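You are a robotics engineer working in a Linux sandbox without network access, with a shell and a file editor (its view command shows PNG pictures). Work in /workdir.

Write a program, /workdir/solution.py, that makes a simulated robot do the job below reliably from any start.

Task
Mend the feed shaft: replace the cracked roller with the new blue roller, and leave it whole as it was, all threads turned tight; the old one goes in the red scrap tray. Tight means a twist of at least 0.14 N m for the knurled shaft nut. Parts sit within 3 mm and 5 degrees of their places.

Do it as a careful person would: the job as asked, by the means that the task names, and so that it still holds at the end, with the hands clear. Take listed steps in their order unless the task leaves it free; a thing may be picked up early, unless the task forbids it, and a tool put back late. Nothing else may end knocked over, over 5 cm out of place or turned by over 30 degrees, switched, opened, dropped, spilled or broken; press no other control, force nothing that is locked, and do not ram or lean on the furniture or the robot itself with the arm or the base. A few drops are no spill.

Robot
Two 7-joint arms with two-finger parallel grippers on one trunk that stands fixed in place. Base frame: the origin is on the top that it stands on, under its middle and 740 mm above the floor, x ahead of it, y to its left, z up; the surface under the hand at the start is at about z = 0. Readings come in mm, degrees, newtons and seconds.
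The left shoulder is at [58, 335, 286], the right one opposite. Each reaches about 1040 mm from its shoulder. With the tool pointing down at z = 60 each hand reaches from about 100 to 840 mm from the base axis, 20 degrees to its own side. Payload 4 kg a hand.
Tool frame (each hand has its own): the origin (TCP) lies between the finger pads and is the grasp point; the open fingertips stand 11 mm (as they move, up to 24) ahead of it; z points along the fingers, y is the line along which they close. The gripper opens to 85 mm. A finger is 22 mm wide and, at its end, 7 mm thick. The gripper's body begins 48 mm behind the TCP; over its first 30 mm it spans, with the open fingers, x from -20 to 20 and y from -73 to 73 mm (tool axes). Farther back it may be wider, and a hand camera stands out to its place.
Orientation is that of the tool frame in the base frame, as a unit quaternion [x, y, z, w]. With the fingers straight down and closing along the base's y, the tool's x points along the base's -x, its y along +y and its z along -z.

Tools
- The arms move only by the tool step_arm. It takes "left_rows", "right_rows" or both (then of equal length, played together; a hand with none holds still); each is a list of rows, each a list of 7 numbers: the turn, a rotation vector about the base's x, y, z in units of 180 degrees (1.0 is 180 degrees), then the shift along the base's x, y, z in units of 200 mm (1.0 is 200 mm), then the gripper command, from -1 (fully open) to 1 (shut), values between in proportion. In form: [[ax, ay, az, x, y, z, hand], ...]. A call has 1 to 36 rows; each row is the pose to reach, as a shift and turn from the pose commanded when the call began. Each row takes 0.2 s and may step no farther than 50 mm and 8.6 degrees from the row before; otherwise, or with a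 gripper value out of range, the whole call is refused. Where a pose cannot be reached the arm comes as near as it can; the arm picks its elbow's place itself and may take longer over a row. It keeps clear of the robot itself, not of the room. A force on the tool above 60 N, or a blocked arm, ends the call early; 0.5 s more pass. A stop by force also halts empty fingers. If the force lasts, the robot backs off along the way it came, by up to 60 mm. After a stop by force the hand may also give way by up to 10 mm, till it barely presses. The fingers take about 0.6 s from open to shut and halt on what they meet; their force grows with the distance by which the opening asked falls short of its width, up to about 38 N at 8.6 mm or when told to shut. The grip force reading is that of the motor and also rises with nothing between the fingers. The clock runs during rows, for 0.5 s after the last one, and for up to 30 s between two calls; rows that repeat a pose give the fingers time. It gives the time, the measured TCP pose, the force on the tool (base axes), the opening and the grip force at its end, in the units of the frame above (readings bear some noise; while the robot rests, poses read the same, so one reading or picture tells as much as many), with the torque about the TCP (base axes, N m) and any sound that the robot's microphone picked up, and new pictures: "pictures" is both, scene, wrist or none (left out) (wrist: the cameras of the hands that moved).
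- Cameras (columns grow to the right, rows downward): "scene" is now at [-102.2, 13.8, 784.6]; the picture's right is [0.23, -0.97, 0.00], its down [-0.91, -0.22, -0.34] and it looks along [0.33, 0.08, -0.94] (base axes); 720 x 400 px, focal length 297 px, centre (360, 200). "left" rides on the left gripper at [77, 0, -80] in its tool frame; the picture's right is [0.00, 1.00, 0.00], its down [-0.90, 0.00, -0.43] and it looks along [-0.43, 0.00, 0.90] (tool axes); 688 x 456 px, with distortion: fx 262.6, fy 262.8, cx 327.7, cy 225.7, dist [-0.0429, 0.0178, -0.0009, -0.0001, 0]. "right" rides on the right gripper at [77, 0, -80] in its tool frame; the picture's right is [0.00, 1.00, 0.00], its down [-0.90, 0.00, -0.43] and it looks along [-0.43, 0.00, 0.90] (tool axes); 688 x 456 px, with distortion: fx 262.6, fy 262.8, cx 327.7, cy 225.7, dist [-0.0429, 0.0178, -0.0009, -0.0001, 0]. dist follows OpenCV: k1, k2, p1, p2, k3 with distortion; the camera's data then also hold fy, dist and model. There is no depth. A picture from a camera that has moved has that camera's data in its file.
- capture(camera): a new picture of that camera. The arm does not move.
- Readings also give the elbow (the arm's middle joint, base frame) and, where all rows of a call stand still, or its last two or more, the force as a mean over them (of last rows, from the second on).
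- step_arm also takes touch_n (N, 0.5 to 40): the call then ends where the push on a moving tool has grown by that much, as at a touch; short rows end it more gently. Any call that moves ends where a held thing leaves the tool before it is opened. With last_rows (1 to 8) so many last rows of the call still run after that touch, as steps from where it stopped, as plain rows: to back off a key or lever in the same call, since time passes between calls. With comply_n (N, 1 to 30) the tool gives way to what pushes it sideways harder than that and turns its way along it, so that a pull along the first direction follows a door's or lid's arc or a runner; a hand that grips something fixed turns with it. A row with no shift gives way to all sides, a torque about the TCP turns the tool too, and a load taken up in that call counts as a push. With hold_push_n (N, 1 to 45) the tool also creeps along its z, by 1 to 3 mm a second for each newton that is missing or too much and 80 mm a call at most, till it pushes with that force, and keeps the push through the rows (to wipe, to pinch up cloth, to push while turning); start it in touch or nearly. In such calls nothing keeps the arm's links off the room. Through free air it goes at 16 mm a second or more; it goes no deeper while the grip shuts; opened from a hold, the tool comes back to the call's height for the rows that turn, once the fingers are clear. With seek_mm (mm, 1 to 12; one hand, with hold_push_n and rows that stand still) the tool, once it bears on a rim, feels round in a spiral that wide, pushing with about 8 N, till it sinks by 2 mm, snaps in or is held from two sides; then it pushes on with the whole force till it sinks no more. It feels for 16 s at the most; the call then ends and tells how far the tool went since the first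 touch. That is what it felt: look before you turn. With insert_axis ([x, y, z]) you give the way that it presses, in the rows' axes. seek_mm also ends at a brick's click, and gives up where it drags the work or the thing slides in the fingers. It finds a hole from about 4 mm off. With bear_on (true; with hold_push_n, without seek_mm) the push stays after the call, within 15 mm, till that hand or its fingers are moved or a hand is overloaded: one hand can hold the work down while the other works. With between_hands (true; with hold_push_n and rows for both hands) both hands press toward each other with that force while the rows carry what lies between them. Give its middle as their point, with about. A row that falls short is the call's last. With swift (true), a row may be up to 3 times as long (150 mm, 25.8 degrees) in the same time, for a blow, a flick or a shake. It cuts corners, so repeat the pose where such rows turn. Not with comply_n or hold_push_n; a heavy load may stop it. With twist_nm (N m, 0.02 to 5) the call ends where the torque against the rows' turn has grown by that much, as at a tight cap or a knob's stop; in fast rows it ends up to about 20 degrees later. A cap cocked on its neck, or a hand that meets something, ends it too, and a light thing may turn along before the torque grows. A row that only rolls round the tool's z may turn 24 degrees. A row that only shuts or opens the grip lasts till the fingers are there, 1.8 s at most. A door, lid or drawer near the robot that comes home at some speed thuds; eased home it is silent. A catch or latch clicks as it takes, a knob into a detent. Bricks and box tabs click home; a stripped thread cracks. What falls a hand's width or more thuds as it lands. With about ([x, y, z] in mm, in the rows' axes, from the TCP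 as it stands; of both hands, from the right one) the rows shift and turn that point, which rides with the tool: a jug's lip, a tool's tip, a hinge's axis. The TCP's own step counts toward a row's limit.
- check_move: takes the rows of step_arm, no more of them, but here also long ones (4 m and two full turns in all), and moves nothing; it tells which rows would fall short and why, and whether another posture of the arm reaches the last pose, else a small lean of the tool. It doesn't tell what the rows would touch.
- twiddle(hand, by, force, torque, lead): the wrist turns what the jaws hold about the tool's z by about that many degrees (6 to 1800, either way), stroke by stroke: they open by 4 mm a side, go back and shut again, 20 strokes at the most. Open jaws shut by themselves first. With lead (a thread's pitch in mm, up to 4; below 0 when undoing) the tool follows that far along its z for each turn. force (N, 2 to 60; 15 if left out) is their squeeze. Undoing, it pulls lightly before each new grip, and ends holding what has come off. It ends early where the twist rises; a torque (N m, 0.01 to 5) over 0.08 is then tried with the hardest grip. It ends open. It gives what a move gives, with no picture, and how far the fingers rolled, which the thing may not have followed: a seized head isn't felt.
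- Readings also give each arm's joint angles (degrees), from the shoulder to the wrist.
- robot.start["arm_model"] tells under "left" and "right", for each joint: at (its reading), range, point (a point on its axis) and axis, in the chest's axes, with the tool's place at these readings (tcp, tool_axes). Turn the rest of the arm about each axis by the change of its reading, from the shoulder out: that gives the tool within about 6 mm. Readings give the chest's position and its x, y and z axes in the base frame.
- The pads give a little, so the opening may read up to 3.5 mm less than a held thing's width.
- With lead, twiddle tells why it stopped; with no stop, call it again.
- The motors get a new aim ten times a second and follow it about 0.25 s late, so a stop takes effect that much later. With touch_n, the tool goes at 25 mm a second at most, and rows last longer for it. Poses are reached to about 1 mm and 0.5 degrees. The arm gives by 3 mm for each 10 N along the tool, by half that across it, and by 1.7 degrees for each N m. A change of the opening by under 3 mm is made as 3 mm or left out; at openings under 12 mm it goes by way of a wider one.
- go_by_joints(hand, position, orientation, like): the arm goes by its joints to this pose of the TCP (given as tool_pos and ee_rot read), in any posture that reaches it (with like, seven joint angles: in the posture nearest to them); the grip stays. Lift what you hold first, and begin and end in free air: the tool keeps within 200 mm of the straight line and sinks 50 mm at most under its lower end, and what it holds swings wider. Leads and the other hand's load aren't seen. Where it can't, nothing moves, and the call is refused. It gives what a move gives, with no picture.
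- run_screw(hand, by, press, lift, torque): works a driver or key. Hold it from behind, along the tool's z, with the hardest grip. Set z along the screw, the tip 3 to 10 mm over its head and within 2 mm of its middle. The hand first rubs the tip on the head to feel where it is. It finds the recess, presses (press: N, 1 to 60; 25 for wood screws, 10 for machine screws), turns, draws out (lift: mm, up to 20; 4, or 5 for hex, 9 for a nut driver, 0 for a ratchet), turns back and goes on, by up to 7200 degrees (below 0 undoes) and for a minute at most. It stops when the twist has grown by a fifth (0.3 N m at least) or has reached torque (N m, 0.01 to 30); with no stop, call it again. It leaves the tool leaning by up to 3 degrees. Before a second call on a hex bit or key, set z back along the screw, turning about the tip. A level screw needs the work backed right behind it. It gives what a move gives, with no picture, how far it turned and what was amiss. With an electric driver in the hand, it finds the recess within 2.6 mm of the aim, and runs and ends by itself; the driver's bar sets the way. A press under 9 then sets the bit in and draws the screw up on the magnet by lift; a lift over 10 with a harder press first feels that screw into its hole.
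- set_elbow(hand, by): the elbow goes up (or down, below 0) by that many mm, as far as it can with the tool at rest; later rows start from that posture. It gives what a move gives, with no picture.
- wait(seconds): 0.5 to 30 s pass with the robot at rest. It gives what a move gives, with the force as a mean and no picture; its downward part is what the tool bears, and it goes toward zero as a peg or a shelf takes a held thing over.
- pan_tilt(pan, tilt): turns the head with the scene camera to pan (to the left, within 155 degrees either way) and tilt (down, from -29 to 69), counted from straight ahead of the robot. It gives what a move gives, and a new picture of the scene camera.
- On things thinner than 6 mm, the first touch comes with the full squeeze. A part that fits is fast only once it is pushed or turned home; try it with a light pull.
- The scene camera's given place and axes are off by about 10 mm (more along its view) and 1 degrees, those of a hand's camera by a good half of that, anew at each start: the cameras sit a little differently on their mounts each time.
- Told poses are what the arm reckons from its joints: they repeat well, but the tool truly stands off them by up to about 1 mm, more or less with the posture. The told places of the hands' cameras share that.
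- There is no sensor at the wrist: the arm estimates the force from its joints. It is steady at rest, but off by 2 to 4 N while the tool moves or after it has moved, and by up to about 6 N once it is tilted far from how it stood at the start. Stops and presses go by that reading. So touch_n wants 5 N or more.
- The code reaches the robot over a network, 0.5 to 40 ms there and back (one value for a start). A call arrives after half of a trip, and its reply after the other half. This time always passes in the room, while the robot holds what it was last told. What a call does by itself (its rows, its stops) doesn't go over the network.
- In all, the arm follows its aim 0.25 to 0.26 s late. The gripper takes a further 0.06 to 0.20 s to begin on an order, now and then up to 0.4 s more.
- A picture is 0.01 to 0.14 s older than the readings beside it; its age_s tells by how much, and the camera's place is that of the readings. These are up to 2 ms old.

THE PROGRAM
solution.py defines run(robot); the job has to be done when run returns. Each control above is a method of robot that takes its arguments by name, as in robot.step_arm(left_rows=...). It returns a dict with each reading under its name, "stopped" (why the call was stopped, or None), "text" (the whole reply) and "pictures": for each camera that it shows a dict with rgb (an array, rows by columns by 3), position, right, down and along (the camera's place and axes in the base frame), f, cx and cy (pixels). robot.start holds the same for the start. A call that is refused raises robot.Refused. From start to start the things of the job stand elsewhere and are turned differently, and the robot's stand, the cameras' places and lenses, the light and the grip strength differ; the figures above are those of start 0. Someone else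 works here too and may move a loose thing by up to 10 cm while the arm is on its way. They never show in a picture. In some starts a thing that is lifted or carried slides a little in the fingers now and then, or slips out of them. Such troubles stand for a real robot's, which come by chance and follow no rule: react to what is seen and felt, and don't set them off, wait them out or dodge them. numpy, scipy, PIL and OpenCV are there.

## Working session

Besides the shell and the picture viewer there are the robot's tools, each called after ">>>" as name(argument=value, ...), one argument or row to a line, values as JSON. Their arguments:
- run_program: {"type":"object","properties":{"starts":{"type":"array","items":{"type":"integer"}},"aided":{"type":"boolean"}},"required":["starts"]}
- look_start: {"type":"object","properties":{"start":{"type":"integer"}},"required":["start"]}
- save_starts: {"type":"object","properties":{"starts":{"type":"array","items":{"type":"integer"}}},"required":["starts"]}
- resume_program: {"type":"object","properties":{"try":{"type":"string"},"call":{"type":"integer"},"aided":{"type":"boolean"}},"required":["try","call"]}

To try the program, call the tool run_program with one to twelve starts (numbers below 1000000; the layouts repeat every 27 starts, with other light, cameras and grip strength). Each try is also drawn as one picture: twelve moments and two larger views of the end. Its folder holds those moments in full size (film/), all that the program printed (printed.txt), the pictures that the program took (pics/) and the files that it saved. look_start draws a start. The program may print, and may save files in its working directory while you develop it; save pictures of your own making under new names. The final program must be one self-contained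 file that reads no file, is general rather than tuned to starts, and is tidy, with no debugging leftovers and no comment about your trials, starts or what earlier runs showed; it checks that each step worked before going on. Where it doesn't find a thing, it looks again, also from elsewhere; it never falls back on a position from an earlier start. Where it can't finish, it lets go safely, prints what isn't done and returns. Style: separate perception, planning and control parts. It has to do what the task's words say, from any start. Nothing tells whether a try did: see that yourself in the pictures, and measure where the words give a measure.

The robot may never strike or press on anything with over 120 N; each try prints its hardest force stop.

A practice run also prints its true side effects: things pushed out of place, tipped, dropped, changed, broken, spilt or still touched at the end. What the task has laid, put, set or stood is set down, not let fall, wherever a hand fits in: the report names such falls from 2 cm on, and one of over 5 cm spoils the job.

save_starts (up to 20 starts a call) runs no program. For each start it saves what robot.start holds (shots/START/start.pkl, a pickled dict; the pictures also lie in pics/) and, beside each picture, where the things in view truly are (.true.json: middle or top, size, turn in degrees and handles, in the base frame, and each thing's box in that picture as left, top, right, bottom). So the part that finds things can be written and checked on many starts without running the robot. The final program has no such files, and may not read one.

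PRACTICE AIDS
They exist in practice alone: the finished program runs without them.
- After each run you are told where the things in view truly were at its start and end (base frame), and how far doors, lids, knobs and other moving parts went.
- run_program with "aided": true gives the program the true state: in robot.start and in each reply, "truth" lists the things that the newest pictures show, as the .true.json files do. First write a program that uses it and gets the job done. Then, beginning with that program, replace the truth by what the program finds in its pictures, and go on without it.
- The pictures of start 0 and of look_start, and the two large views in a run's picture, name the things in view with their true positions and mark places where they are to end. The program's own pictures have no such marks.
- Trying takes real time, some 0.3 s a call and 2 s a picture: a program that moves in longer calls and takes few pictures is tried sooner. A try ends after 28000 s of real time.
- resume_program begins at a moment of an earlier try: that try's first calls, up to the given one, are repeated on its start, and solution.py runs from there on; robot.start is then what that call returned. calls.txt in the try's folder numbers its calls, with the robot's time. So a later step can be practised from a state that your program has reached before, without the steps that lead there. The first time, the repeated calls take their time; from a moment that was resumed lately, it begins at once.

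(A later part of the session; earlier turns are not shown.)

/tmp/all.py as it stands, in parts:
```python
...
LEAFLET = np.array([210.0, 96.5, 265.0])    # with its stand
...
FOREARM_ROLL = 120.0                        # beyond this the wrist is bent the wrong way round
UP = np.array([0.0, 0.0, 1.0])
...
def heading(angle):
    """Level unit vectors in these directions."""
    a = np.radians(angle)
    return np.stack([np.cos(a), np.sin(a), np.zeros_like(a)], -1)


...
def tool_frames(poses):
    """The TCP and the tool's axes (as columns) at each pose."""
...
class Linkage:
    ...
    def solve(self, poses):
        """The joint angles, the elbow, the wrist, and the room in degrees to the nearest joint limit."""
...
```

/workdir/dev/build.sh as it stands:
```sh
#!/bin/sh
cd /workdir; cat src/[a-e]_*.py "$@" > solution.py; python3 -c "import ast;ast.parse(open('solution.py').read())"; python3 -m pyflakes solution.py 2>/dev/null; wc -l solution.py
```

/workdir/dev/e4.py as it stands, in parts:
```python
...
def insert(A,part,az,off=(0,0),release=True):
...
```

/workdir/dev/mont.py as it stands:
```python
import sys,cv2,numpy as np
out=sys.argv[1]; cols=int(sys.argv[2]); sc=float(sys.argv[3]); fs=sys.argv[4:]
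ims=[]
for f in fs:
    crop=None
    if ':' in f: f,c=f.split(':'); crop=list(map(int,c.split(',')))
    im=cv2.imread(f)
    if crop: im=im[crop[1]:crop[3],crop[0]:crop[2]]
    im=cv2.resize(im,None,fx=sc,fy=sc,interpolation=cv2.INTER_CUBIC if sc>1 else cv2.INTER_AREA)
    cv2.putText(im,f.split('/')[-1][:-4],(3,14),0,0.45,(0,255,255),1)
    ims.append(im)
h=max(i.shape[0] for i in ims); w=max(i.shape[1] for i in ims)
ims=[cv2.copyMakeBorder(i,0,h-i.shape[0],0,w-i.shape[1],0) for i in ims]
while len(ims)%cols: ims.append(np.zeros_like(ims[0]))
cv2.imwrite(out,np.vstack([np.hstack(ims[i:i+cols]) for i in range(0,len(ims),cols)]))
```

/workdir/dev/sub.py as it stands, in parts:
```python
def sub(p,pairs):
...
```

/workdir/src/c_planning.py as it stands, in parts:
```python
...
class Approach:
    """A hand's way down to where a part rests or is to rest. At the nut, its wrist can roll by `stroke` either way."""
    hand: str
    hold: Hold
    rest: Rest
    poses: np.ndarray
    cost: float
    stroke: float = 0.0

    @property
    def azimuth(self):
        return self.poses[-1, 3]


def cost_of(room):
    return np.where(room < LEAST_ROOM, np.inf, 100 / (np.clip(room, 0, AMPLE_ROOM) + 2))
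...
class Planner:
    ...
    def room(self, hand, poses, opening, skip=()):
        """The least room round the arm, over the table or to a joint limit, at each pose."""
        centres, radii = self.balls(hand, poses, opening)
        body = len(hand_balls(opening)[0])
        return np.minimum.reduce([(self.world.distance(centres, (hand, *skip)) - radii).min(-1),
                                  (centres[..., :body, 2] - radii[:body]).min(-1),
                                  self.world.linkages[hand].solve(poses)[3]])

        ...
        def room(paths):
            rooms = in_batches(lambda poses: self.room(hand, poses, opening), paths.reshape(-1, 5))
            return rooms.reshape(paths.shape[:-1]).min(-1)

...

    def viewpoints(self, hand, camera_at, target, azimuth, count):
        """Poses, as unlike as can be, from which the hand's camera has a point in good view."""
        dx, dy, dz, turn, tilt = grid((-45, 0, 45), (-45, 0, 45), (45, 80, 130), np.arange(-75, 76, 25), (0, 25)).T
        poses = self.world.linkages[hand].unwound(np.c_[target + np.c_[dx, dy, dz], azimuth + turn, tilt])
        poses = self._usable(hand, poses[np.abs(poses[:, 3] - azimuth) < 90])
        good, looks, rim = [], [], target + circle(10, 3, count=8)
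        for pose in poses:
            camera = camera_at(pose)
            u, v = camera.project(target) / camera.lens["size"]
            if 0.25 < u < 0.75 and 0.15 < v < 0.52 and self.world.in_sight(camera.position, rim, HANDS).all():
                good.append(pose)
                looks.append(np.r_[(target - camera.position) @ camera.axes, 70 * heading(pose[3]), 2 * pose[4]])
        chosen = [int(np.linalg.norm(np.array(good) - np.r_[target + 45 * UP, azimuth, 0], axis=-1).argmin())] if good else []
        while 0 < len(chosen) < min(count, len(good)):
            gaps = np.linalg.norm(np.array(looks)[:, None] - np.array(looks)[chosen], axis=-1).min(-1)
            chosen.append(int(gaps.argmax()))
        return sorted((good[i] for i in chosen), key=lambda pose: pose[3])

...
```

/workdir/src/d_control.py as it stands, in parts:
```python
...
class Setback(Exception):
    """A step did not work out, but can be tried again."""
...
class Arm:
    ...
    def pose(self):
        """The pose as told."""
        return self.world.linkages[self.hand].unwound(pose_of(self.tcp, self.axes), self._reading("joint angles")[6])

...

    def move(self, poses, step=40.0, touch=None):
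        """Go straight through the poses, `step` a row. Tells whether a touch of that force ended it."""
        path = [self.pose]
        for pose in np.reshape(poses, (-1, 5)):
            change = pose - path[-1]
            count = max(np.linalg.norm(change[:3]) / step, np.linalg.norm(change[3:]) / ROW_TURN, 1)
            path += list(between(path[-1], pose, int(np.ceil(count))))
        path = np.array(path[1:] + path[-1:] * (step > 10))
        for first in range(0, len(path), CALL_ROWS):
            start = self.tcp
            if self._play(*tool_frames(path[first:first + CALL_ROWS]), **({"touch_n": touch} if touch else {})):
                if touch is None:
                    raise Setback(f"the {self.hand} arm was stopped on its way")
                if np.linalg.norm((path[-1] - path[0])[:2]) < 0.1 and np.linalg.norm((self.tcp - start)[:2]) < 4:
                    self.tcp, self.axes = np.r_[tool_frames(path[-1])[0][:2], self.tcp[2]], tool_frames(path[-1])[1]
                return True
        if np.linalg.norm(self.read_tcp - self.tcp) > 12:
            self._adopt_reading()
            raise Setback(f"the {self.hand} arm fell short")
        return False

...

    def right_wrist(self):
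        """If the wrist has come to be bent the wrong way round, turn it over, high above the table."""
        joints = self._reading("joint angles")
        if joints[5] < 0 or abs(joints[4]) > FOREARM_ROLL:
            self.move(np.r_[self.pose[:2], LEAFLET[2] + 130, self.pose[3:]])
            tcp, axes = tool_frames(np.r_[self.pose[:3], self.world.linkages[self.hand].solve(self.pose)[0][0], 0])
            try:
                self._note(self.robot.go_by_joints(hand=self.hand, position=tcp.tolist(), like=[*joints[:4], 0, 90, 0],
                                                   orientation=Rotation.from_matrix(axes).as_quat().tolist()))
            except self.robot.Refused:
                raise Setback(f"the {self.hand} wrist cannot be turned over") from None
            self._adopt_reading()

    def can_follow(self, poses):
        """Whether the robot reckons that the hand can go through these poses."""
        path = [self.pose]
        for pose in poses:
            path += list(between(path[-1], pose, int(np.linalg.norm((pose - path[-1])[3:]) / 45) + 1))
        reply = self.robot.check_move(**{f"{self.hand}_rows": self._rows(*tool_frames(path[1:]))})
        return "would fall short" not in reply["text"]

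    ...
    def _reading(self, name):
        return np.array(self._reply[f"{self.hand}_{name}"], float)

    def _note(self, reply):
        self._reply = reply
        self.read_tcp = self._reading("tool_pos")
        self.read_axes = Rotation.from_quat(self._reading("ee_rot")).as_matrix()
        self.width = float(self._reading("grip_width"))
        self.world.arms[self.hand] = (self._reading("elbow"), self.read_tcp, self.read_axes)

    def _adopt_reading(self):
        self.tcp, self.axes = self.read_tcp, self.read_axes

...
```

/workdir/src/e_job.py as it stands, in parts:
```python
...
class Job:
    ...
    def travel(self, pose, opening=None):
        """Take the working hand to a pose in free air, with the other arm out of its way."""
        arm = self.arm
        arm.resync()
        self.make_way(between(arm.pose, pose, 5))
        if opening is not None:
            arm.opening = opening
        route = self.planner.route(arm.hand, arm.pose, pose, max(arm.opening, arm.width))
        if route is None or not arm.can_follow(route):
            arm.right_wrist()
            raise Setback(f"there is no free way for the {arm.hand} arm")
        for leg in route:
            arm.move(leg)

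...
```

```bash
cd /workdir; cat > /tmp/e.py <<'EOF'
import sys; sys.path.insert(0,'dev')
from sub import sub
sub('src/d_control.py',[
(('    def right_wrist(self):','    def can_follow'),'''    def right_wrist(self, pose):
        """Rise to the height of this pose, and go there by the joints, with the wrist bent the usual way."""
        self.move(np.r_[self.pose[:2], pose[2], self.pose[3:]])
        tcp, axes = tool_frames(pose)
        like = self._reading("joint angles")[:4].tolist() + [0, 90, 0]
        try:
            self._note(self.robot.go_by_joints(hand=self.hand, position=tcp.tolist(), like=like,
                                               orientation=Rotation.from_matrix(axes).as_quat().tolist()))
        except self.robot.Refused:
            raise Setback(f"the {self.hand} wrist cannot be turned over") from None
        self._adopt_reading()

'''),
('''    def move(self, poses, step=40.0, touch=None):''','''    @property
    def wrist_is_flipped(self):
        joints = self._reading("joint angles")
        return joints[5] < 0 or abs(joints[4]) > FOREARM_ROLL

    def move(self, poses, step=40.0, touch=None):'''),
])
sub('src/e_job.py',[
('''            arm.right_wrist()
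''','''            if arm.wrist_is_flipped:
                arm.right_wrist(self.planner.perch(arm.hand, arm.pose))
''')])
sub('src/c_planning.py',[
('''    def viewpoints(self''','''    def perch(self, hand, pose):
        """A pose high above the table, not far from this one, with room for turning the wrist over."""
        linkage, turns = self.world.linkages[hand], np.arange(-30, 31, 10)
        swing = linkage.solve(pose)[0][0] + turns
        poses = np.c_[linkage.shoulder * [1, 1, 0] + 450 * heading(swing) + (LEAFLET[2] + 130) * UP, swing, 0 * swing]
        return poses[(self.room(hand, poses, 85) - np.abs(turns) / 10).argmax()]

    def viewpoints(self''')])
EOF
cat dev/sub.py; python3 /tmp/e.py; sed -n 50,62p src/d_control.py; sed -n 112,140p src/d_control.py; cat dev/drop.py; cat dev/drop2.py; cat dev/tail.py; cat dev/quiet.py
```

```text
def sub(p,pairs):
    s=open(p).read()
    for a,b in pairs:
        if isinstance(a,tuple):
            i=s.index(a[0]); j=s.index(a[1],i); s=s[:i]+b+s[j:]
        else:
            assert s.count(a)==1,(p,a,s.count(a)); s=s.replace(a,b)
    open(p,'w').write(s)
        """The torque on the hand about the vertical, in N m."""
        return self._reading("moment")[2]

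    @property
    def wrist_is_flipped(self):
        joints = self._reading("joint angles")
        return joints[5] < 0 or abs(joints[4]) > FOREARM_ROLL

    def move(self, poses, step=40.0, touch=None):
        """Go straight through the poses, `step` a row. Tells whether a touch of that force ended it."""
        path = [self.pose]
        for pose in np.reshape(poses, (-1, 5)):
            change = pose - path[-1]
                             hold_push_n=8, seek_mm=width, insert_axis=[0, 0, -1])
        self._adopt_reading()
        return stopped or self.read_tcp[2] < height - 20

    def wobble(self):
        """Rock the held part about its underside while pressing lightly, to work it over an edge."""
        phase = np.radians(45 * np.arange(17))
        turns = np.stack([1.5 * np.cos(phase), 1.5 * np.sin(phase), 6 * np.sin(phase / 2)], -1)
        turns = Rotation.from_rotvec(np.vstack([turns, np.zeros(3)]), degrees=True).as_matrix()
        pivot = self.hold.base(self.pose)
        self._play(pivot + turns @ (self.tcp - pivot) - 2.5 * UP, turns @ self.axes)

    def right_wrist(self, pose):
        """Rise to the height of this pose, and go there by the joints, with the wrist bent the usual way."""
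        self.move(np.r_[self.pose[:2], pose[2], self.pose[3:]])
        tcp, axes = tool_frames(pose)
        like = self._reading("joint angles")[:4].tolist() + [0, 90, 0]
        try:
            self._note(self.robot.go_by_joints(hand=self.hand, position=tcp.tolist(), like=like,
                                               orientation=Rotation.from_matrix(axes).as_quat().tolist()))
        except self.robot.Refused:
            raise Setback(f"the {self.hand} wrist cannot be turned over") from None
        self._adopt_reading()

    def can_follow(self, poses):
        """Whether the robot reckons that the hand can go through these poses."""
        path = [self.pose]
        for pose in poses:
            path += list(between(path[-1], pose, int(np.linalg.norm((pose - path[-1])[3:]) / 45) + 1))


# ---- development only: open the jaws at a chance moment of a carry, to practise the recovery ----
_play0=Arm._play
_rng=None
def _play(self,tcps,axes,**options):
    global _rng
    if _rng is None: _rng=np.random.default_rng(int(abs(self.robot.start['left_tool_pos'][0]*100+self.robot.start['pictures']['scene']['rgb'].mean()*1000)))
    if self.hold and not options and len(tcps)>1 and self.opening==0 and np.abs(tcps[-1]-self.tcp).max()>8 and DROPS[0]<DROPS[1]:
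        hit=np.flatnonzero(_rng.random(len(tcps))<1/110)
        if len(hit):
            k=hit[0]; rows=self._rows(tcps,axes); rows=(rows+rows[-1:]*3)[:k+3]
            for r in rows[k:]: r[6]=1-2*(self.hold.width+9)/85
            DROPS[0]+=1
            self._note(self.robot.step_arm(**{f'{self.hand}_rows':rows})); self._adopt_reading()
            print(f'[{self.robot.n}] ### DROP {self.hold.part.name} at {self.measured}')
            return _play0(self,self.tcp[None],self.axes[None])
    return _play0(self,tcps,axes,**options)
DROPS=[0,3]
Arm._play=_play


# ---- development only: let parts topple beside the tray, the plate or the leaflet, to practise cramped picks ----
_put0=Job.put; _done=set(); _rng2=[]
def _put(self,goal):
    arm,w=self.arm,self.world; part=arm.hold.part
    if not _rng2: _rng2.append(np.random.default_rng(int(abs(w.shaft[0]*1000))))
    rng=_rng2[0]
    if goal!='table' or part in _done or part is NUT or rng.random()<0.25: _done.add(part); return _put0(self,goal)
    _done.add(part)
    for _ in range(40):
        kind=rng.choice(['tray','tray','plate','leaf'])
        if kind=='tray': p=placed(w.tray,outline(TRAY,part.diameter/2-4,TRAY[2]))
        elif kind=='plate': p=placed(w.shaft,outline(PLATE,part.diameter/2+(1 if part is PULLEY else -3),PLATE[2]+12))
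        else: p=placed(w.leaflet,grid(np.linspace(-150,150,9),-LEAFLET[1]-part.diameter/2+6,25))
        p=p[rng.integers(len(p))]
        ways=self.planner.approaches(arm.hand,arm.hold,Rest(p[:2],p[2]+6))
        if ways: break
    else: return _put0(self,goal)
    way=min(ways,key=lambda way:way.cost+abs(way.azimuth-arm.pose[3])/90)
    self.begin(way); arm.move(way.poses[1:-2]); arm.move(way.poses[-2:],step=10,touch=10)
    print(f'[{self.robot.n}] ### DROP {part.name} {kind} at {arm.measured}')
    arm.jaws(part.diameter+14)
Job.put=_put


# ---- development only ----
import json, traceback, time
np.set_printoptions(suppress=True, linewidth=200, precision=1)
class Log:
    def __init__(s,robot): s.r=robot; s.start=robot.start; s.Refused=robot.Refused; s.n=0; s.t=0; s.f=open('log.jsonl','w'); s.truth={}
    def __getattr__(s,name):
        fn=getattr(s.r,name)
        def call(**kw):
            s.n+=1; r=fn(**kw); s.t=r.get('t',s.t); s.last=r
            s.f.write(json.dumps(dict(n=s.n,call=name,kw=kw,reply={k:v for k,v in r.items() if k!='pictures'},pics=list(r.get('pictures',{})),stack=[f.name for f in traceback.extract_stack()[-8:-1]]),default=lambda o:np.asarray(o).tolist())+'\n'); s.f.flush()
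            if r.get('heard'): print('   heard',s.n,r['heard'])
            if name=='check_move' and 'would fall short' in r['text']: print('   check',s.n,r['text'][:400].replace('\n',' / '))
            return r
        return call
def _trace(cls,name,fmt):
    fn=getattr(cls,name)
    def wrapped(self,*a,**k):
        r=fn(self,*a,**k); print(f'[{self.robot.n} {self.robot.t:.0f}s] {name}',fmt(self,r,*a)); return r
    setattr(cls,name,wrapped)
_w=lambda s:f'shaft {s.world.shaft} tray {s.world.tray} leaf {s.world.leaflet} table {s.world.table} spare {s.world.rests.get(SPARE)} hand {s.arm.hand}'
_trace(Job,'survey',lambda s,r:_w(s)); _trace(Job,'measure_shaft',lambda s,r:_w(s))
_trace(Job,'calibrate',lambda s,r,*a:f'{s.arm.mount.round(2).tolist()} {r[1]} views {len(r[0])}')
_trace(Job,'begin',lambda s,r,way,*a:f'{way.hand} {way.hold.part.name} {way.poses[-1]} stroke {way.stroke} q {s.arm._reading("joint angles").round()}')
_trace(Job,'grasp',lambda s,r,way:f'w {s.arm.width} out {s.arm.hold.out:.1f} below {s.arm.hold.below:.1f} ({way.hold.below:.1f}) ref {s.gripped_at}')
_trace(Job,'meet_shaft',lambda s,r,*a:f'{s.underside():.1f}')
_trace(Job,'search',lambda s,r,p:f'{p.name} {s.world.rests[p]}')
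_trace(Job,'relocate',lambda s,r,v,p:f'{p.name} {s.world.rests.get(p)}')
_trace(Arm,'seek',lambda s,r,w:f'{w} {r} -> {s.hold.base(s.measured)}')
_trace(Job,'tighten',lambda s,r,w:f'{r:.2f} az {s.arm.pose[3]-w.azimuth-w.stroke:.1f}')
def _tr(cls,name,fmt):
    fn=getattr(cls,name)
    def wrapped(self,*a,**k):
        r=fn(self,*a,**k); print(f'   {name}',fmt(self,r,*a)); return r
    setattr(cls,name,wrapped)
_tr(Arm,'wobble',lambda s,r:f'{s.hold.base(s.measured)}')
def _tf(name):
    fn=globals()[name]
    def wrapped(*a,**k):
        r=fn(*a,**k); print(f'   {name}',r); return r
    globals()[name]=wrapped
_tf('fit_held'); _tf('find_on_shaft')
_trace(Job,'deliver',lambda s,r,p,g:f'DONE {p.name} {s.world.rests[p]}')
_release=Job.release
def _rel(self,rest): print(f'   release at {self.arm.hold.base(self.arm.measured)} F {self.arm._reading("wrist_force")}'); _release(self,rest)
Job.release=_rel
_run=run
def run(robot):
    t0=time.time(); robot=Log(robot)
    try: _run(robot)
    except Exception: print(traceback.format_exc())
    print('end',robot.n,robot.t,'real',round(time.time()-t0))


# ---- development only: keep the reply short ----
import builtins
_trace_file=open('trace.txt','w')
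def print(*a):
    s=' '.join(map(str,a)); _trace_file.write(s+'\n'); _trace_file.flush()
    if s.startswith(('Not fin','Done','Traceback','Trying','Leaving','The hand')): builtins.print(s[-700:])
```

```bash
cd /workdir; dev/build.sh dev/tail.py dev/drop.py dev/quiet.py; ls runs | tail -30
```

```text
2043 solution.py
018_start189
018_start190
018_start192
018_start200
018_start201
018_start204
018_start207
018_start208
018_start209
018_start210
018_start212
018_start214
019_start217
019_start218
019_start221
019_start223
019_start227
019_start229
019_start236
019_start240
020_start219
020_start221
020_start222
020_start224
020_start228
020_start233
020_start238
020_start240
021_start221
022_start221
```

>>> run_program(
  starts=[221,222,190,241,245,250,256,262],
  aided=true,
)

```text
start 221: the program ran to its end; ended at 594 s after 412 calls; force stops 0; side effects: none; picture: runs/023_start221/film.png
truly, at the start (base frame, mm): drive gear middle [141.0, 55.0, 41.0], turned -94.0 degrees; blue roller middle [200.0, 20.0, 12.0], turned -103.0 degrees; long spacer middle [141.0, 55.0, 103.0], turned -94.0 degrees; blue roller middle [141.0, 55.0, 132.0], turned -94.0 degrees; belt pulley middle [141.0, 55.0, 164.0], turned -94.0 degrees; knurled shaft nut middle [141.0, 55.0, 177.0], turned -94.0 degrees; cracked roller middle [141.0, 55.0, 74.0], turned -94.0 degrees; feed scrap top [141.0, -94.0, 4.0], turned 82.0 degrees; leaflet middle [436.0, 15.0, 133.0], turned -89.0 degrees; red scrap tray middle [141.0, -94.0, 15.0], turned 82.0 degrees
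truly, at the end (base frame, mm): drive gear middle [141.0, 55.0, 41.0], turned -94.0 degrees; blue roller middle [142.0, 55.0, 74.0], turned 10.0 degrees; long spacer middle [141.0, 55.0, 103.0], turned -104.0 degrees; blue roller middle [141.0, 55.0, 132.0], turned -65.0 degrees; belt pulley middle [141.0, 55.0, 164.0], turned -75.0 degrees; knurled shaft nut middle [141.0, 55.0, 177.0], turned -14.0 degrees; cracked roller middle [141.0, -95.0, 16.0], turned -94.0 degrees; feed scrap top [141.0, -95.0, 4.0], turned 82.0 degrees; red scrap tray middle [141.0, -95.0, 15.0], turned 82.0 degrees; leaflet middle [436.0, 15.0, 133.0], turned -89.0 degrees
Trying again: the new roller has slipped from the fingers.
Trying again: the belt pulley has slipped from the fingers.
Done: the new roller is on the shaft, the nut is tight, and the cracked roller is in the tray.

start 222: the program ran to its end; ended at 311 s after 211 calls; force stops 0; side effects: none; picture: runs/023_start222/film.png
truly, at the start (base frame, mm): drive gear middle [118.0, 84.0, 41.0], turned -86.0 degrees; blue roller middle [172.0, -26.0, 12.0], turned 27.0 degrees; blue roller middle [118.0, 84.0, 132.0], turned -86.0 degrees; belt pulley middle [118.0, 84.0, 164.0], turned -86.0 degrees; knurled shaft nut middle [118.0, 84.0, 177.0], turned -86.0 degrees; cracked roller middle [118.0, 84.0, 74.0], turned -86.0 degrees; feed scrap top [178.0, -202.0, 4.0], turned -86.0 degrees; leaflet middle [427.0, 78.0, 133.0], turned -93.0 degrees; red scrap tray middle [178.0, -202.0, 15.0], turned -86.0 degrees
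truly, at the end (base frame, mm): drive gear middle [118.0, 84.0, 41.0], turned -86.0 degrees; blue roller middle [119.0, 85.0, 74.0], turned 26.0 degrees; long spacer middle [74.0, 44.0, 7.0], turned -4.0 degrees; blue roller middle [98.0, 196.0, 12.0], turned -36.0 degrees; brass bush middle [31.0, 247.0, 7.0], turned -16.0 degrees; knurled shaft nut middle [173.0, 203.0, 6.0], turned 8.0 degrees; cracked roller middle [177.0, -202.0, 16.0], turned -86.0 degrees; feed scrap top [178.0, -202.0, 4.0], turned -86.0 degrees; leaflet middle [427.0, 78.0, 133.0], turned -93.0 degrees; red scrap tray middle [178.0, -202.0, 15.0], turned -86.0 degrees
Trying again: the belt pulley has slipped from the fingers.
Trying again: the brass bush has slipped from the fingers.
Trying again: the long spacer has slipped from the fingers.
Not finished: no hand can get at the long spacer.

start 190: the program ran to its end; ended at 585 s after 386 calls; force stops 0; side effects: none; picture: runs/023_start190/film.png
truly, at the start (base frame, mm): drive gear middle [170.0, 186.0, 41.0], turned -95.0 degrees; blue roller middle [261.0, 76.0, 12.0], turned -146.0 degrees; long spacer middle [170.0, 186.0, 103.0], turned -95.0 degrees; blue roller middle [170.0, 186.0, 132.0], turned -95.0 degrees; belt pulley middle [170.0, 186.0, 164.0], turned -95.0 degrees; knurled shaft nut middle [170.0, 186.0, 177.0], turned -95.0 degrees; cracked roller middle [170.0, 186.0, 74.0], turned -95.0 degrees; feed scrap top [186.0, -106.0, 4.0], turned -95.0 degrees; leaflet middle [445.0, 72.0, 133.0], turned -81.0 degrees; red scrap tray middle [186.0, -106.0, 15.0], turned -95.0 degrees
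truly, at the end (base frame, mm): drive gear middle [170.0, 186.0, 41.0], turned -95.0 degrees; blue roller middle [170.0, 186.0, 74.0], turned -135.0 degrees; long spacer middle [171.0, 186.0, 103.0], turned -115.0 degrees; blue roller middle [170.0, 186.0, 132.0], turned -96.0 degrees; belt pulley middle [170.0, 186.0, 164.0], turned -95.0 degrees; knurled shaft nut middle [170.0, 186.0, 177.0], turned 7.0 degrees; cracked roller middle [187.0, -106.0, 16.0], turned -95.0 degrees; feed scrap top [186.0, -106.0, 4.0], turned -95.0 degrees; leaflet middle [445.0, 72.0, 133.0], turned -81.0 degrees; red scrap tray middle [186.0, -106.0, 15.0], turned -95.0 degrees
Trying again: the upper roller has slipped from the fingers.
Done: the new roller is on the shaft, the nut is tight, and the cracked roller is in the tray.

start 241: the program ran to its end; ended at 970 s after 667 calls; force stops 0; side effects: none; picture: runs/023_start241/film.png
truly, at the start (base frame, mm): drive gear middle [173.0, 168.0, 41.0], turned -91.0 degrees; blue roller middle [101.0, 245.0, 12.0], turned -20.0 degrees; long spacer middle [173.0, 168.0, 103.0], turned -91.0 degrees; blue roller middle [173.0, 168.0, 132.0], turned -91.0 degrees; belt pulley middle [173.0, 168.0, 164.0], turned -91.0 degrees; knurled shaft nut middle [173.0, 168.0, 177.0], turned -91.0 degrees; cracked roller middle [173.0, 168.0, 74.0], turned -91.0 degrees; feed scrap top [207.0, -123.0, 4.0], turned -91.0 degrees; leaflet middle [354.0, 254.0, 133.0], turned -84.0 degrees
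truly, at the end (base frame, mm): drive gear middle [173.0, 168.0, 41.0], turned -90.0 degrees; blue roller middle [173.0, 168.0, 74.0], turned -41.0 degrees; long spacer middle [173.0, 168.0, 103.0], turned -77.0 degrees; blue roller middle [173.0, 168.0, 132.0], turned -89.0 degrees; brass bush middle [173.0, 168.0, 151.0], turned 87.0 degrees; belt pulley middle [173.0, 168.0, 164.0], turned -92.0 degrees; knurled shaft nut middle [173.0, 168.0, 177.0], turned -13.0 degrees; cracked roller middle [205.0, -118.0, 16.0], turned -60.0 degrees; feed scrap top [207.0, -123.0, 4.0], turned -91.0 degrees; leaflet middle [354.0, 254.0, 133.0], turned -84.0 degrees; red scrap tray middle [207.0, -123.0, 15.0], turned -91.0 degrees
Trying again: the brass bush has slipped from the fingers.
Trying again: the long spacer has slipped from the fingers.
Trying again: there is no room for the hand at the long spacer.
Trying again: the long spacer has slid in the fingers.
Trying again: the long spacer has slipped from the fingers.
Trying again: there is no free way for the left arm.
Trying again: the brass bush did not come to stand at the right height.
Trying again: the brass bush did not come to stand at the right height.
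Trying again: the brass bush did not come to stand at the right height.
Trying again: the brass bush did not come to stand at the right height.
Trying again: the brass bush has slipped from the fingers.
Trying again: there is no free way for the right arm.
Done: the new roller is on the shaft, the nut is tight, and the cracked roller is in the tray.

start 245: the program ran to its end; ended at 718 s after 491 calls; force stops 0; side effects: none; picture: runs/023_start245/film.png
truly, at the start (base frame, mm): drive gear middle [181.0, 114.0, 41.0], turned -95.0 degrees; blue roller middle [81.0, 73.0, 12.0], turned 90.0 degrees; blue roller middle [181.0, 114.0, 132.0], turned -95.0 degrees; belt pulley middle [181.0, 114.0, 164.0], turned -95.0 degrees; knurled shaft nut middle [181.0, 114.0, 177.0], turned -95.0 degrees; cracked roller middle [181.0, 114.0, 74.0], turned -95.0 degrees; feed scrap top [183.0, -53.0, 4.0], turned 117.0 degrees; leaflet middle [489.0, 90.0, 133.0], turned -103.0 degrees; red scrap tray middle [183.0, -53.0, 15.0], turned 117.0 degrees
truly, at the end (base frame, mm): drive gear middle [181.0, 114.0, 41.0], turned -95.0 degrees; blue roller middle [181.0, 114.0, 74.0], turned -158.0 degrees; blue roller middle [181.0, 114.0, 132.0], turned -55.0 degrees; belt pulley middle [181.0, 114.0, 164.0], turned -65.0 degrees; knurled shaft nut middle [181.0, 114.0, 177.0], turned -14.0 degrees; cracked roller middle [183.0, -55.0, 16.0], turned -75.0 degrees; feed scrap top [183.0, -53.0, 4.0], turned 117.0 degrees; red scrap tray middle [183.0, -53.0, 15.0], turned 117.0 degrees; leaflet middle [489.0, 90.0, 133.0], turned -103.0 degrees
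Trying again: the new roller has slipped from the fingers.
Trying again: the new roller has slipped from the fingers.
Trying again: the new roller has slipped from the fingers.
Done: the new roller is on the shaft, the nut is tight, and the cracked roller is in the tray.

start 250: the program ran to its end; ended at 692 s after 471 calls; force stops 0; side effects: none; picture: runs/023_start250/film.png
truly, at the start (base frame, mm): drive gear middle [143.0, 171.0, 41.0], turned -89.0 degrees; blue roller middle [261.0, 171.0, 12.0], turned -4.0 degrees; long spacer middle [143.0, 171.0, 103.0], turned -89.0 degrees; blue roller middle [143.0, 171.0, 132.0], turned -89.0 degrees; belt pulley middle [143.0, 171.0, 164.0], turned -89.0 degrees; knurled shaft nut middle [143.0, 171.0, 177.0], turned -89.0 degrees; cracked roller middle [143.0, 171.0, 74.0], turned -89.0 degrees; feed scrap top [191.0, -117.0, 4.0], turned -89.0 degrees; leaflet middle [454.0, 162.0, 133.0], turned -92.0 degrees; red scrap tray middle [191.0, -117.0, 15.0], turned -89.0 degrees
truly, at the end (base frame, mm): drive gear middle [143.0, 171.0, 41.0], turned -90.0 degrees; blue roller middle [143.0, 172.0, 74.0], turned 16.0 degrees; long spacer middle [143.0, 171.0, 103.0], turned -44.0 degrees; blue roller middle [143.0, 172.0, 132.0], turned -128.0 degrees; belt pulley middle [143.0, 171.0, 164.0], turned -48.0 degrees; knurled shaft nut middle [143.0, 171.0, 177.0], turned -12.0 degrees; cracked roller middle [191.0, -116.0, 16.0], turned 104.0 degrees; feed scrap top [191.0, -117.0, 4.0], turned -89.0 degrees; leaflet middle [454.0, 162.0, 133.0], turned -92.0 degrees; red scrap tray middle [191.0, -117.0, 15.0], turned -89.0 degrees
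Trying again: the brass bush has slipped from the fingers.
Trying again: the upper roller has slipped from the fingers.
Trying again: the cracked roller has slipped from the fingers.
Trying again: the long spacer has slipped from the fingers.
Trying again: the long spacer has slipped from the fingers.
Done: the new roller is on the shaft, the nut is tight, and the cracked roller is in the tray.

start 256: the program ran to its end; ended at 651 s after 438 calls; force stops 0; side effects: none; picture: runs/023_start256/film.png
truly, at the start (base frame, mm): drive gear middle [163.0, 161.0, 41.0], turned -87.0 degrees; blue roller middle [184.0, -13.0, 12.0], turned -123.0 degrees; blue roller middle [163.0, 161.0, 132.0], turned -87.0 degrees; belt pulley middle [163.0, 161.0, 164.0], turned -87.0 degrees; knurled shaft nut middle [163.0, 161.0, 177.0], turned -87.0 degrees; cracked roller middle [163.0, 161.0, 74.0], turned -87.0 degrees; feed scrap top [216.0, -127.0, 4.0], turned -87.0 degrees; leaflet middle [421.0, 214.0, 133.0], turned -88.0 degrees; red scrap tray middle [216.0, -127.0, 15.0], turned -87.0 degrees
truly, at the end (base frame, mm): drive gear middle [163.0, 161.0, 41.0], turned -87.0 degrees; blue roller middle [163.0, 161.0, 74.0], turned 177.0 degrees; blue roller middle [163.0, 161.0, 132.0], turned -139.0 degrees; belt pulley middle [163.0, 161.0, 164.0], turned -128.0 degrees; knurled shaft nut middle [163.0, 161.0, 177.0], turned -6.0 degrees; cracked roller middle [218.0, -124.0, 16.0], turned -87.0 degrees; feed scrap top [216.0, -127.0, 4.0], turned -87.0 degrees; leaflet middle [421.0, 214.0, 133.0], turned -88.0 degrees; red scrap tray middle [216.0, -127.0, 15.0], turned -87.0 degrees
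Trying again: the long spacer has slipped from the fingers.
Trying again: the long spacer is not where it was.
Trying again: the upper roller has slipped from the fingers.
Done: the new roller is on the shaft, the nut is tight, and the cracked roller is in the tray.

start 262: the program ran to its end; ended at 313 s after 228 calls; force stops 0; side effects: vr feed worn was dropped, not set down; picture: runs/023_start262/film.png
truly, at the start (base frame, mm): drive gear middle [116.0, -133.0, 41.0], turned -48.0 degrees; blue roller middle [151.0, -244.0, 12.0], turned -21.0 degrees; blue roller middle [116.0, -133.0, 132.0], turned -48.0 degrees; belt pulley middle [116.0, -133.0, 164.0], turned -48.0 degrees; knurled shaft nut middle [116.0, -133.0, 177.0], turned -48.0 degrees; cracked roller middle [116.0, -133.0, 74.0], turned -48.0 degrees; feed scrap top [247.0, -374.0, 4.0], turned -63.0 degrees; leaflet middle [353.0, -50.0, 133.0], turned -55.0 degrees; red scrap tray middle [247.0, -374.0, 15.0], turned -63.0 degrees
truly, at the end (base frame, mm): drive gear middle [116.0, -133.0, 41.0], turned -48.0 degrees; short spacer middle [116.0, -133.0, 54.0], turned -48.0 degrees; blue roller middle [151.0, -244.0, 12.0], turned -21.0 degrees; long spacer middle [141.0, -21.0, 17.0], turned -60.0 degrees; blue roller middle [-2.0, -109.0, 12.0], turned -149.0 degrees; brass bush middle [37.0, -197.0, 7.0], turned -41.0 degrees; belt pulley middle [314.0, -225.0, 6.0], turned -16.0 degrees; knurled shaft nut middle [240.0, -175.0, 6.0], turned 56.0 degrees; cracked roller middle [239.0, -337.0, 19.0], turned 6.0 degrees; feed scrap top [247.0, -374.0, 4.0], turned -63.0 degrees; red scrap tray middle [247.0, -374.0, 15.0], turned -63.0 degrees; leaflet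 middle [353.0, -50.0, 133.0], turned -55.0 degrees
Trying again: the belt pulley has slipped from the fingers.
Trying again: the cracked roller has slipped from the fingers.
Trying again: the cracked roller is not where it was.
Not finished: no hand can get at the cracked roller.
```

```bash
cd /workdir; cat dev/tr.sh; tail -22 runs/023_start262/trace.txt | cut -c1-220; echo; grep -n -i -A3 -B3 "bush" runs/023_start241/trace.txt | cut -c1-200 | tail -80
```

```text
#!/bin/sh
sed 's/Rest(xy=array//; s/np.float64//g; s/, on_shaft=False)//; s/stroke 0.0 //; s/  */ /g' $1/trace.txt | cut -c1-170
[142 206s] begin left long spacer [ 116.2 -133.   105.5  -20.    30. ] stroke 0.0 q [ 70.  38.   3.  71. -23.  92. -43.]
[145 210s] grasp w 15.2 out 0.0 below 19.5 (19.5) ref None
[150 218s] begin left long spacer [141.9 -21.8  19.5 -40.   30. ] stroke 0.0 q [ 65.  31.  -0.  85. -12.  92. -23.]
   release at [142.  -21.7   0.5] F [-0.3  0.4 -0.7]
[158 227s] deliver DONE long spacer Rest(xy=array([141.8, -22. ]), floor=0.0, lying=None, on_shaft=False)
[162 232s] begin left cracked roller [ 116.2 -133.    78.3   20.    30. ] stroke 0.0 q [ 68.  26.   8.  94. -36.  70. -65.]
[165 237s] grasp w 29.6 out 0.0 below 16.3 (16.3) ref None
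   heard 169 thud
[169] ### DROP cracked roller at [ 245.5 -371.7  228.2   40.1   30. ]
Trying again: the cracked roller has slipped from the fingers.
[180 257s] relocate cracked roller None
[189 265s] relocate cracked roller Rest(xy=array([ 239. , -338.3]), floor=np.float64(4.0), lying=np.float64(94.0), on_shaft=False)
[189 265s] search cracked roller Rest(xy=array([ 239. , -338.3]), floor=np.float64(4.0), lying=np.float64(94.0), on_shaft=False)
[207 283s] calibrate [1.62, -7.34, -4.22, 0.12, 0.14, 0.35] [ 240.1 -175.6] views 5
[210 290s] begin right cracked roller [ 239.3 -343.5   19.8  -86.    45. ] stroke 0.0 q [-56.  14.  -6. 124. -24.  81. -23.]
[218 298s] relocate cracked roller None
Trying again: the cracked roller is not where it was.
[228 313s] relocate cracked roller Rest(xy=array([ 237.1, -335.3]), floor=np.float64(4.0), lying=np.float64(94.0), on_shaft=False)
[228 313s] search cracked roller Rest(xy=array([ 237.1, -335.3]), floor=np.float64(4.0), lying=np.float64(94.0), on_shaft=False)
Not finished: no hand can get at the cracked roller.
Left to do: cracked roller to the tray, new roller to the shaft, long spacer to the shaft, upper roller to the shaft, brass bush to the shaft, belt pulley to the shaft, shaft nut to the shaft.
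end 228 313.1 real 646

11-[89 152s] begin right belt pulley [ 17.1 180.2   9.9 160.    0. ] stroke 0.0 q [ 72.  36. -41.  76.  23.  76.  47.]
12-   release at [ 17.  179.9   0.7] F [-0.3 -0.6  2.3]
13-[97 161s] deliver DONE belt pulley Rest(xy=array([ 17.6, 179.7]), floor=0.0, lying=None, on_shaft=False)
14:[101 165s] begin right brass bush [172.7 167.9 154.6 160.    0. ] stroke 0.0 q [ 54.  36. -41.  77.  23.  76.  65.]
15-[104 169s] grasp w 16.6 out 0.0 below 10.6 (10.6) ref None
16-   heard 108 thud
17:[108] ### DROP brass bush at [176.3 218.7 236.4  75.    0.2]
18:Trying again: the brass bush has slipped from the fingers.
19:[117 185s] relocate brass bush Rest(xy=array([179.7, 283.6]), floor=np.float64(0.0), lying=np.float64(101.0), on_shaft=False)
20:[117 185s] search brass bush Rest(xy=array([179.7, 283.6]), floor=np.float64(0.0), lying=np.float64(101.0), on_shaft=False)
21:[117 185s] deliver DONE brass bush Rest(xy=array([179.7, 283.6]), floor=np.float64(0.0), lying=np.float64(101.0), on_shaft=False)
22-[121 188s] begin right upper roller [172.7 167.9 132.8  20.    0. ] stroke 0.0 q [ 73.  30.  -7.  77.   4.  73. -60.]
23-[124 193s] grasp w 29.4 out 0.0 below 12.8 (12.8) ref None
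24-[129 199s] begin right upper roller [164.2  56.8  12.8  20.    0. ] stroke 0.0 q [ 69.  17.  -8.  99.   3.  65. -57.]
--
110-   wobble [173.6 166.6 166.6]
111-   release at [173.7 166.4 119.8] F [-0.1 -1.1  0.1]
112-[463 660s] deliver DONE upper roller Rest(xy=array([172.7, 167.9]), floor=120, lying=None, on_shaft=True)
113:[472 677s] begin right brass bush [179.7 283.6  10.6  11.    0. ] stroke 0.0 q [ 70.  50. -27.  44.  20.  89. -77.]
114-[479 685s] grasp w 14.1 out 0.0 below 10.6 (10.6) ref None
115:[483 690s] begin right brass bush [184.5 281.4  10.6  30.    0. ] stroke 0.0 q [ 68.  50. -30.  44.  23.  89. -59.]
116-   release at [184.8 280.9  -0. ] F [ 2.5 -0.8  0.8]
117:[493 701s] relocate brass bush Rest(xy=array([184.1, 279. ]), floor=np.float64(0.0), lying=np.float64(126.0), on_shaft=False)
118:[497 707s] begin right brass bush [185.1 277.6  15.  -54.   30. ] stroke 0.0 q [  49.   37.  -28.   78.  -10.   51. -118.]
119-[505 715s] grasp w 16.3 out -1.8 below 15.0 (15.0) ref None
120:[510 727s] begin right brass bush [331.7 -40.9   8.8 140.  -60. ] stroke 0.0 q [-25.  79. -92.  92.  20.  76.  80.]
121:Trying again: the brass bush did not come to stand at the right height.
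122:[518 736s] begin right brass bush [448.1 -90.5   8.8 110.  -60. ] stroke 0.0 q [-42.  76. -90.  95.  21.  61.  73.]
123:Trying again: the brass bush did not come to stand at the right height.
124:[526 746s] begin right brass bush [522.7 -17.6   8.8  90.  -60. ] stroke 0.0 q [-36.  70. -83.  99.  21.  34.  60.]
125:Trying again: the brass bush did not come to stand at the right height.
126:[534 755s] begin right brass bush [540.2  87.    8.8  90.  -60. ] stroke 0.0 q [-21.  68. -78.  92.  20.  28.  56.]
127:Trying again: the brass bush did not come to stand at the right height.
128-   heard 539 thud
129:Trying again: the brass bush has slipped from the fingers.
130:[549 774s] relocate brass bush Rest(xy=array([564.5,  62.1]), floor=np.float64(0.0), lying=None, on_shaft=False)
131:[549 774s] search brass bush Rest(xy=array([564.5,  62.1]), floor=np.float64(0.0), lying=None, on_shaft=False)
132:[553 779s] begin right brass bush [564.5  62.1  10.6 110.    0. ] stroke 0.0 q [ 24.  58. -56.  38.  46.  97.  55.]
133-   fit_held 0.0
134-[559 785s] grasp w 16.6 out -0.8 below 10.3 (10.6) ref 0.0
135:[564 792s] begin right brass bush [172.4 168.6 154.3 110.    0. ] stroke 0.0 q [ 47.  43. -60.  76.  36.  81.   5.]
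136-   fit_held 0.0
137-[568 797s] meet_shaft 168.9
138-   wobble [173.2 167.3 167. ]
139-   release at [172.9 167.  144. ] F [ 1.8 -1.5  3.1]
140:[573 807s] deliver DONE brass bush Rest(xy=array([172.7, 167.9]), floor=144, lying=None, on_shaft=True)
141-   check 575 right hand would fall short: row 2 (row 2: the arm would meet the other arm; short by 53.0 mm and 0.0 degrees; no clear posture reaches the last pose from here; it does with the tool 
142-Trying again: there is no free way for the right arm.
143-[578 812s] begin right belt pulley [ 17.6 179.7   9.9 200.    0. ] stroke 0.0 q [ 61.  50. -75.  76.  48.  88.  70.]
```

```bash
cd /workdir; tail -12 runs/023_start222/trace.txt | cut -c1-220; head -3 runs/023_start222/trace.txt | cut -c1-400; cat dev/mc.py; cat dev/p3.py; cat dev/p1.py
```

```text
   fit_held -0.13333333333333333
[195 280s] grasp w 29.2 out -0.6 below 15.9 (16.3) ref -0.13333333333333333
[199 285s] begin right new roller [118.3  84.7  77.9  10.   30. ] stroke 0.0 q [ 39.  37. -43.  85.  -3.  78. -67.]
   fit_held 0.13333333333333333
[204 292s] seek 4 True -> [116.6  84.7 168.7]
[204 292s] meet_shaft 168.7
   wobble [116.6  84.6 166.2]
   release at [116.5  84.4  61.7] F [-0.3 -0.5  1.7]
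[210 308s] deliver DONE new roller Rest(xy=array([117.7,  84.6]), floor=62, lying=None, on_shaft=True)
Not finished: no hand can get at the long spacer.
Left to do: long spacer to the shaft, upper roller to the shaft, brass bush to the shaft, belt pulley to the shaft, shaft nut to the shaft.
end 211 310.6 real 706
[3 4s] survey shaft [123.7  90.1 -85.3] tray [ 185.9 -198.3   94.3] leaf [435.9  86.3 -92. ] table [249.3  94.7 -84.7] spare None hand right
[24 29s] calibrate [1.82, 2.43, 3.81, -0.13, 0.22, 0.04] [117.7  84.6] views 5
[24 29s] measure_shaft shaft [117.7  84.6 -87. ] tray [ 177.  -201.7   94.3] leaf [430.   80.8 -92. ] table [243.4  89.2 -84.7] spare Rest(xy=array([172.2, -25.8]), floor=np.float64(0.0), lying=None, on_shaft=False) hand right
import sys,subprocess; sys.path.insert(0,'dev')
from util import *
run,cols,sc,crop=sys.argv[1:5]; L=runlog(run); fs=[]
for n in sys.argv[5:]:
    for f in L[int(n)]['files'].values(): fs.append(f+('' if crop=='-' else ':'+crop))
subprocess.run(['python3','dev/mont.py','pics/m.png',cols,sc]+fs)
exec(open('/workdir/dev/p1.py').read().split("if __name__")[0])
import time,collections
rng=np.random.default_rng(0); stat=collections.defaultdict(lambda:[0,0,0])
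for s in map(int,sys.argv[1:]):
    st,w,poses=mkworld(s); P=Planner(w); hand=P.first_hand()
    for h in HANDS: w.arms[h]=(w.linkages[h].shoulder+[0,0,420],w.linkages[h].shoulder+[0,0,900],np.eye(3))
    for part in (NUT,PULLEY,BUSH,ROLLER,SPACER):
        del w.rests[part]; w.rests[part]=P.putdown(hand,Hold.usual(part,tilts_at_shaft(part)[0]),'table',np.r_[w.shaft[:2],229,0,0]).rest
    for k in range(24):
        part=[BUSH,ROLLER,SPACER,SPARE,PULLEY,NUT][rng.integers(6)]
        old=w.rests.pop(part)
        while True:
            xy=w.shaft[:2]+rng.uniform(30,300)*heading(rng.uniform(0,360))[:2]
            lying=None if part in (NUT,PULLEY) or rng.random()<.15 else rng.uniform(0,180)
            r=Rest(xy,0.,lying); c=r.centre(part); a=r.axis(); b=heading((lying or 0)+90); d=np.cross(a,b)
            pts=np.vstack([circle(part.diameter/2,z*part.height/2) for z in (-1,0,1)])@np.array([b,d,a])+c
            gap=w.distance(pts,HANDS).min()
            if -1.5<gap<3 and w.inside_table(c)>15 and w.floor(c[None])[0]==0: break
        w.rests[part]=r; p=np.r_[xy,6]
        near={'mast':w._to_mast(p),'leaf':w._to_leaflet(p),'plate':to_box(p,w.shaft,PLATE),'tray':to_box(p,w.tray,TRAY),'base':min(to_post(p,l.shoulder,48,290) for l in w.linkages.values()),'part':min(np.linalg.norm(r.xy-xy)-q.diameter/2 for q,r in w.rests.items() if q is not part and not r.on_shaft)}
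        k=min(near,key=near.get); t=time.time()
        way=P.pickup(part,'shaft',hand,{h:0 for h in HANDS})
        stat[k][2 if way is None else 0 if way.hold.sure else 1]+=1
        if way is None or not way.hold.sure: print(s,part.name,k,xy.round(),lying and round(lying),None if way is None else (way.hold.tilt,way.hold.out,way.hold.lying,round(way.cost)),f'{time.time()-t:.1f}s')
        w.rests[part]=old
print(dict(stat))
# offline planner check on the true layouts
exec(open('/workdir/dev/ld.py').read())
def mkworld(s):
    st=start(s); L=layout(s); w=World({h:Linkage(st,h) for h in HANDS})
    w.shaft,w.tray,w.leaflet=L['shaft'],L['tray'],L['leaflet']; y=L['shaft'][2]
    w.table=np.r_[placed(L['shaft'],np.array([[0,122.,0]]))[0][:2],y]
    if s==18: w.table=np.array([285,-190,-46.])
    if s==19: w.table=np.array([208,-50,-48.])
    w.rests={p:w.on_shaft(p.seat) for p in STACK}; w.rests[SPARE]=Rest(L['spare'][:2]); poses={}
    for h in HANDS:
        R=Rotation.from_quat(st[h+'_ee_rot']).as_matrix(); t=np.array(st[h+'_tool_pos']); w.arms[h]=(np.array(st[h+'_elbow']),t,R)
        poses[h]=w.linkages[h].unwound(pose_of(t,R),st[h+'_joint angles'][6])
    return st,w,poses
if __name__=='__main__':
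  for s in map(int,sys.argv[1:]):
    t0=time.time(); st,w,poses=mkworld(s); P=Planner(w); hand=P.first_hand(); out=[]
    def setpose(h,p):
        poses[h]=p; t,R=tool_frames(p); w.arms[h]=(w.linkages[h].solve(p)[1],t,R)
    def go(way,op):
        h=way.hand; o=other(h); sweep=[way.poses[-1]+[0,0,0,k*way.stroke,0] for k in (-1,1) if way.stroke]
        for c in P.retreats(o,poses[o],np.vstack([between(poses[h],way.poses[0],5),way.poses,*sweep])):
            r=P.route(o,poses[o],c,85)
            if r: out.append(f'[park {o} {c.round()} legs{len(r)}]'); setpose(o,c); break
        r=P.route(h,poses[h],way.poses[0],op); setpose(h,way.poses[0])
        return f"{h[0]}{way.azimuth:.0f}/{way.hold.tilt:.0f} r{P.room_along(way):.0f}"+(f' ±{way.stroke:.0f}' if way.stroke else '')+(' NOROUTE' if r is None else ' via' if len(r)>1 else '')
    for part,goal in STEPS:
        for k in range(3):
            way=P.pickup(part,goal,hand,{h:poses[h][3] for h in HANDS})
            if way is None: out.append(part.name+' NOPICK'); break
            hand=way.hand; a=go(way,way.hold.opening); del w.rests[part]
            put=P.putdown(hand,way.hold,goal,poses[hand])
            if put is None: out.append(part.name+' NOPUT'); break
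            b=go(put,part.diameter); w.rests[part]=put.rest
            out.append(f"{part.name.split()[-1][:3]}:{a}>{b}"+('' if put.rest.on_shaft or put.rest.floor else f'@{put.rest.xy.round()}'))
            if goal=='table' or put.rest.on_shaft or put.rest.floor: break
    print(s,f'{time.time()-t0:.0f}s',' | '.join(out))
```

```bash
cd /workdir; python3 dev/show.py runs/023_start241 503 520 | cut -c1-260; python3 dev/mc.py runs/023_start241 3 0.8 - 499 501 502 503 504 511 519 ; cat dev/show.py
```

```text
503 capture fetch/take_from_table/aim/look ['554_right.png']
504 714.3 take_from_table/aim/settle/move r 2 [-0.  -0.   2.   0.3  0.6  0. ]  -> [190.3 268.   14.9 -62.1  30.2] F [2.4, 2.1, 2.3] Mz 0.26 w 32.3 
505 715.3 take_from_table/grasp/jaws r 1 [0. 0. 0. 0. 0. 0.]  -> [190.2 268.   14.8 -62.1  30.2] F [2.3, 2.0, 2.2] Mz 0.27 w 16.3 
506 718.2 ascend/move r 12 [  0.   0.   0.   0.   0. 214.]  -> [190.5 268.1 228.5 -61.7  29.9] F [1.0, -0.8, 2.5] Mz 0.08 w 16.3 
507 check_move put/begin/travel/can_follow []
508 722.5 begin/travel/move r 16 [  -6.8  -33.5   98.4   66.7 -147.4   12.1]  -> [260.7 113.8 238.4  39.    0. ] F [0.2, -0.8, 1.8] Mz -0.03 w 16.3 
509 726.8 begin/travel/move r 18 [  67.8   -0.6   90.6   81.1 -163.4  -18. ]  -> [331.  -41.2 228.  140.2 -60.2] F [2.8, 2.3, 0.4] Mz 0.64 w 16.3 
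510 check_move put/begin/can_follow []
511 capture put/set_down/check_spot/look ['562_right.png']
512 728.6 put/set_down/move r 6 [   0.     0.     0.     0.     0.  -172.2]  -> [330.9 -40.9  56.3 140.  -60.2] F [2.3, 3.4, -1.0] Mz 0.63 w 16.3 
513 730.5 put/set_down/move r 4 [  0.   0.   0.   0.   0. -36.] {'touch_n': 10} -> [331.  -40.9  21.5 140.1 -60.3] F [1.4, 1.5, 4.9] Mz 0.32 w 16.3 
514 731.6 set_down/lower/shift/move r 10 [  0.   0.   0.   0.   0. -26.] {'touch_n': 5} -> [331.  -41.   21.6 140.  -60.2] F [1.6, 2.2, 2.6] Mz 0.4 w 16.3 stopped in row 3 (right hand): the force on the tool changed by as much as was asked; the commanded pose 
515 734.3 ascend/move r 11 [  0.    0.    0.    0.    0.  207.5]  -> [331.1 -40.6 228.7 140.  -60.2] F [4.5, 0.8, 1.4] Mz 0.52 w 16.3 
516 check_move put/begin/travel/can_follow []
517 736.5 begin/travel/move r 6 [ -0.    0.  -30.  110.5 -53.7   0. ]  -> [448.5 -90.6 228.5 109.9 -60. ] F [3.2, -1.1, 2.5] Mz 0.35 w 16.3 
518 check_move put/begin/can_follow []
519 capture put/set_down/check_spot/look ['570_right.png']
520 738.3 put/set_down/move r 6 [   0.     0.     0.     0.     0.  -172.2]  -> [447.3 -90.4  56.6 109.9 -60. ] F [3.4, 0.7, 1.0] Mz 0.43 w 16.3 
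exec(open('/workdir/dev/ld.py').read())
L=util.runlog(sys.argv[1]); a,b=int(sys.argv[2]),int(sys.argv[3])
for n in range(a,b+1):
    if n not in L: continue
    e=L[n]; r=e['reply']; st='/'.join(s for s in e['stack'][-6:] if s not in('wrapped','_play','run','deliver','_rel'))
    if e['call']=='step_arm':
        h='left' if 'left_rows' in e['kw'] else 'right'; rows=np.array(e['kw'][h+'_rows']); R=Rotation.from_quat(r[h+'_ee_rot']).as_matrix()
        opt={k:v for k,v in e['kw'].items() if 'rows' not in k}
        t=[l for l in r['text'].split('\n') if not l.startswith(('left','right','t:','chest','head','truth'))]
        print(n,'%.1f'%r['t'],st,h[0],len(rows),(rows[-1,:6]*([180]*3+[200]*3)).round(1),opt or '','->',pose_of(np.array(r[h+'_tool_pos']),R).round(1),'F',r[h+'_wrist_force'],'Mz',r[h+'_moment'][2],'w',r[h+'_grip_width'],' / '.join(t)[:130])
    else: print(n,e['call'],st,[os.path.basename(f) for f in e['files'].values()])
```

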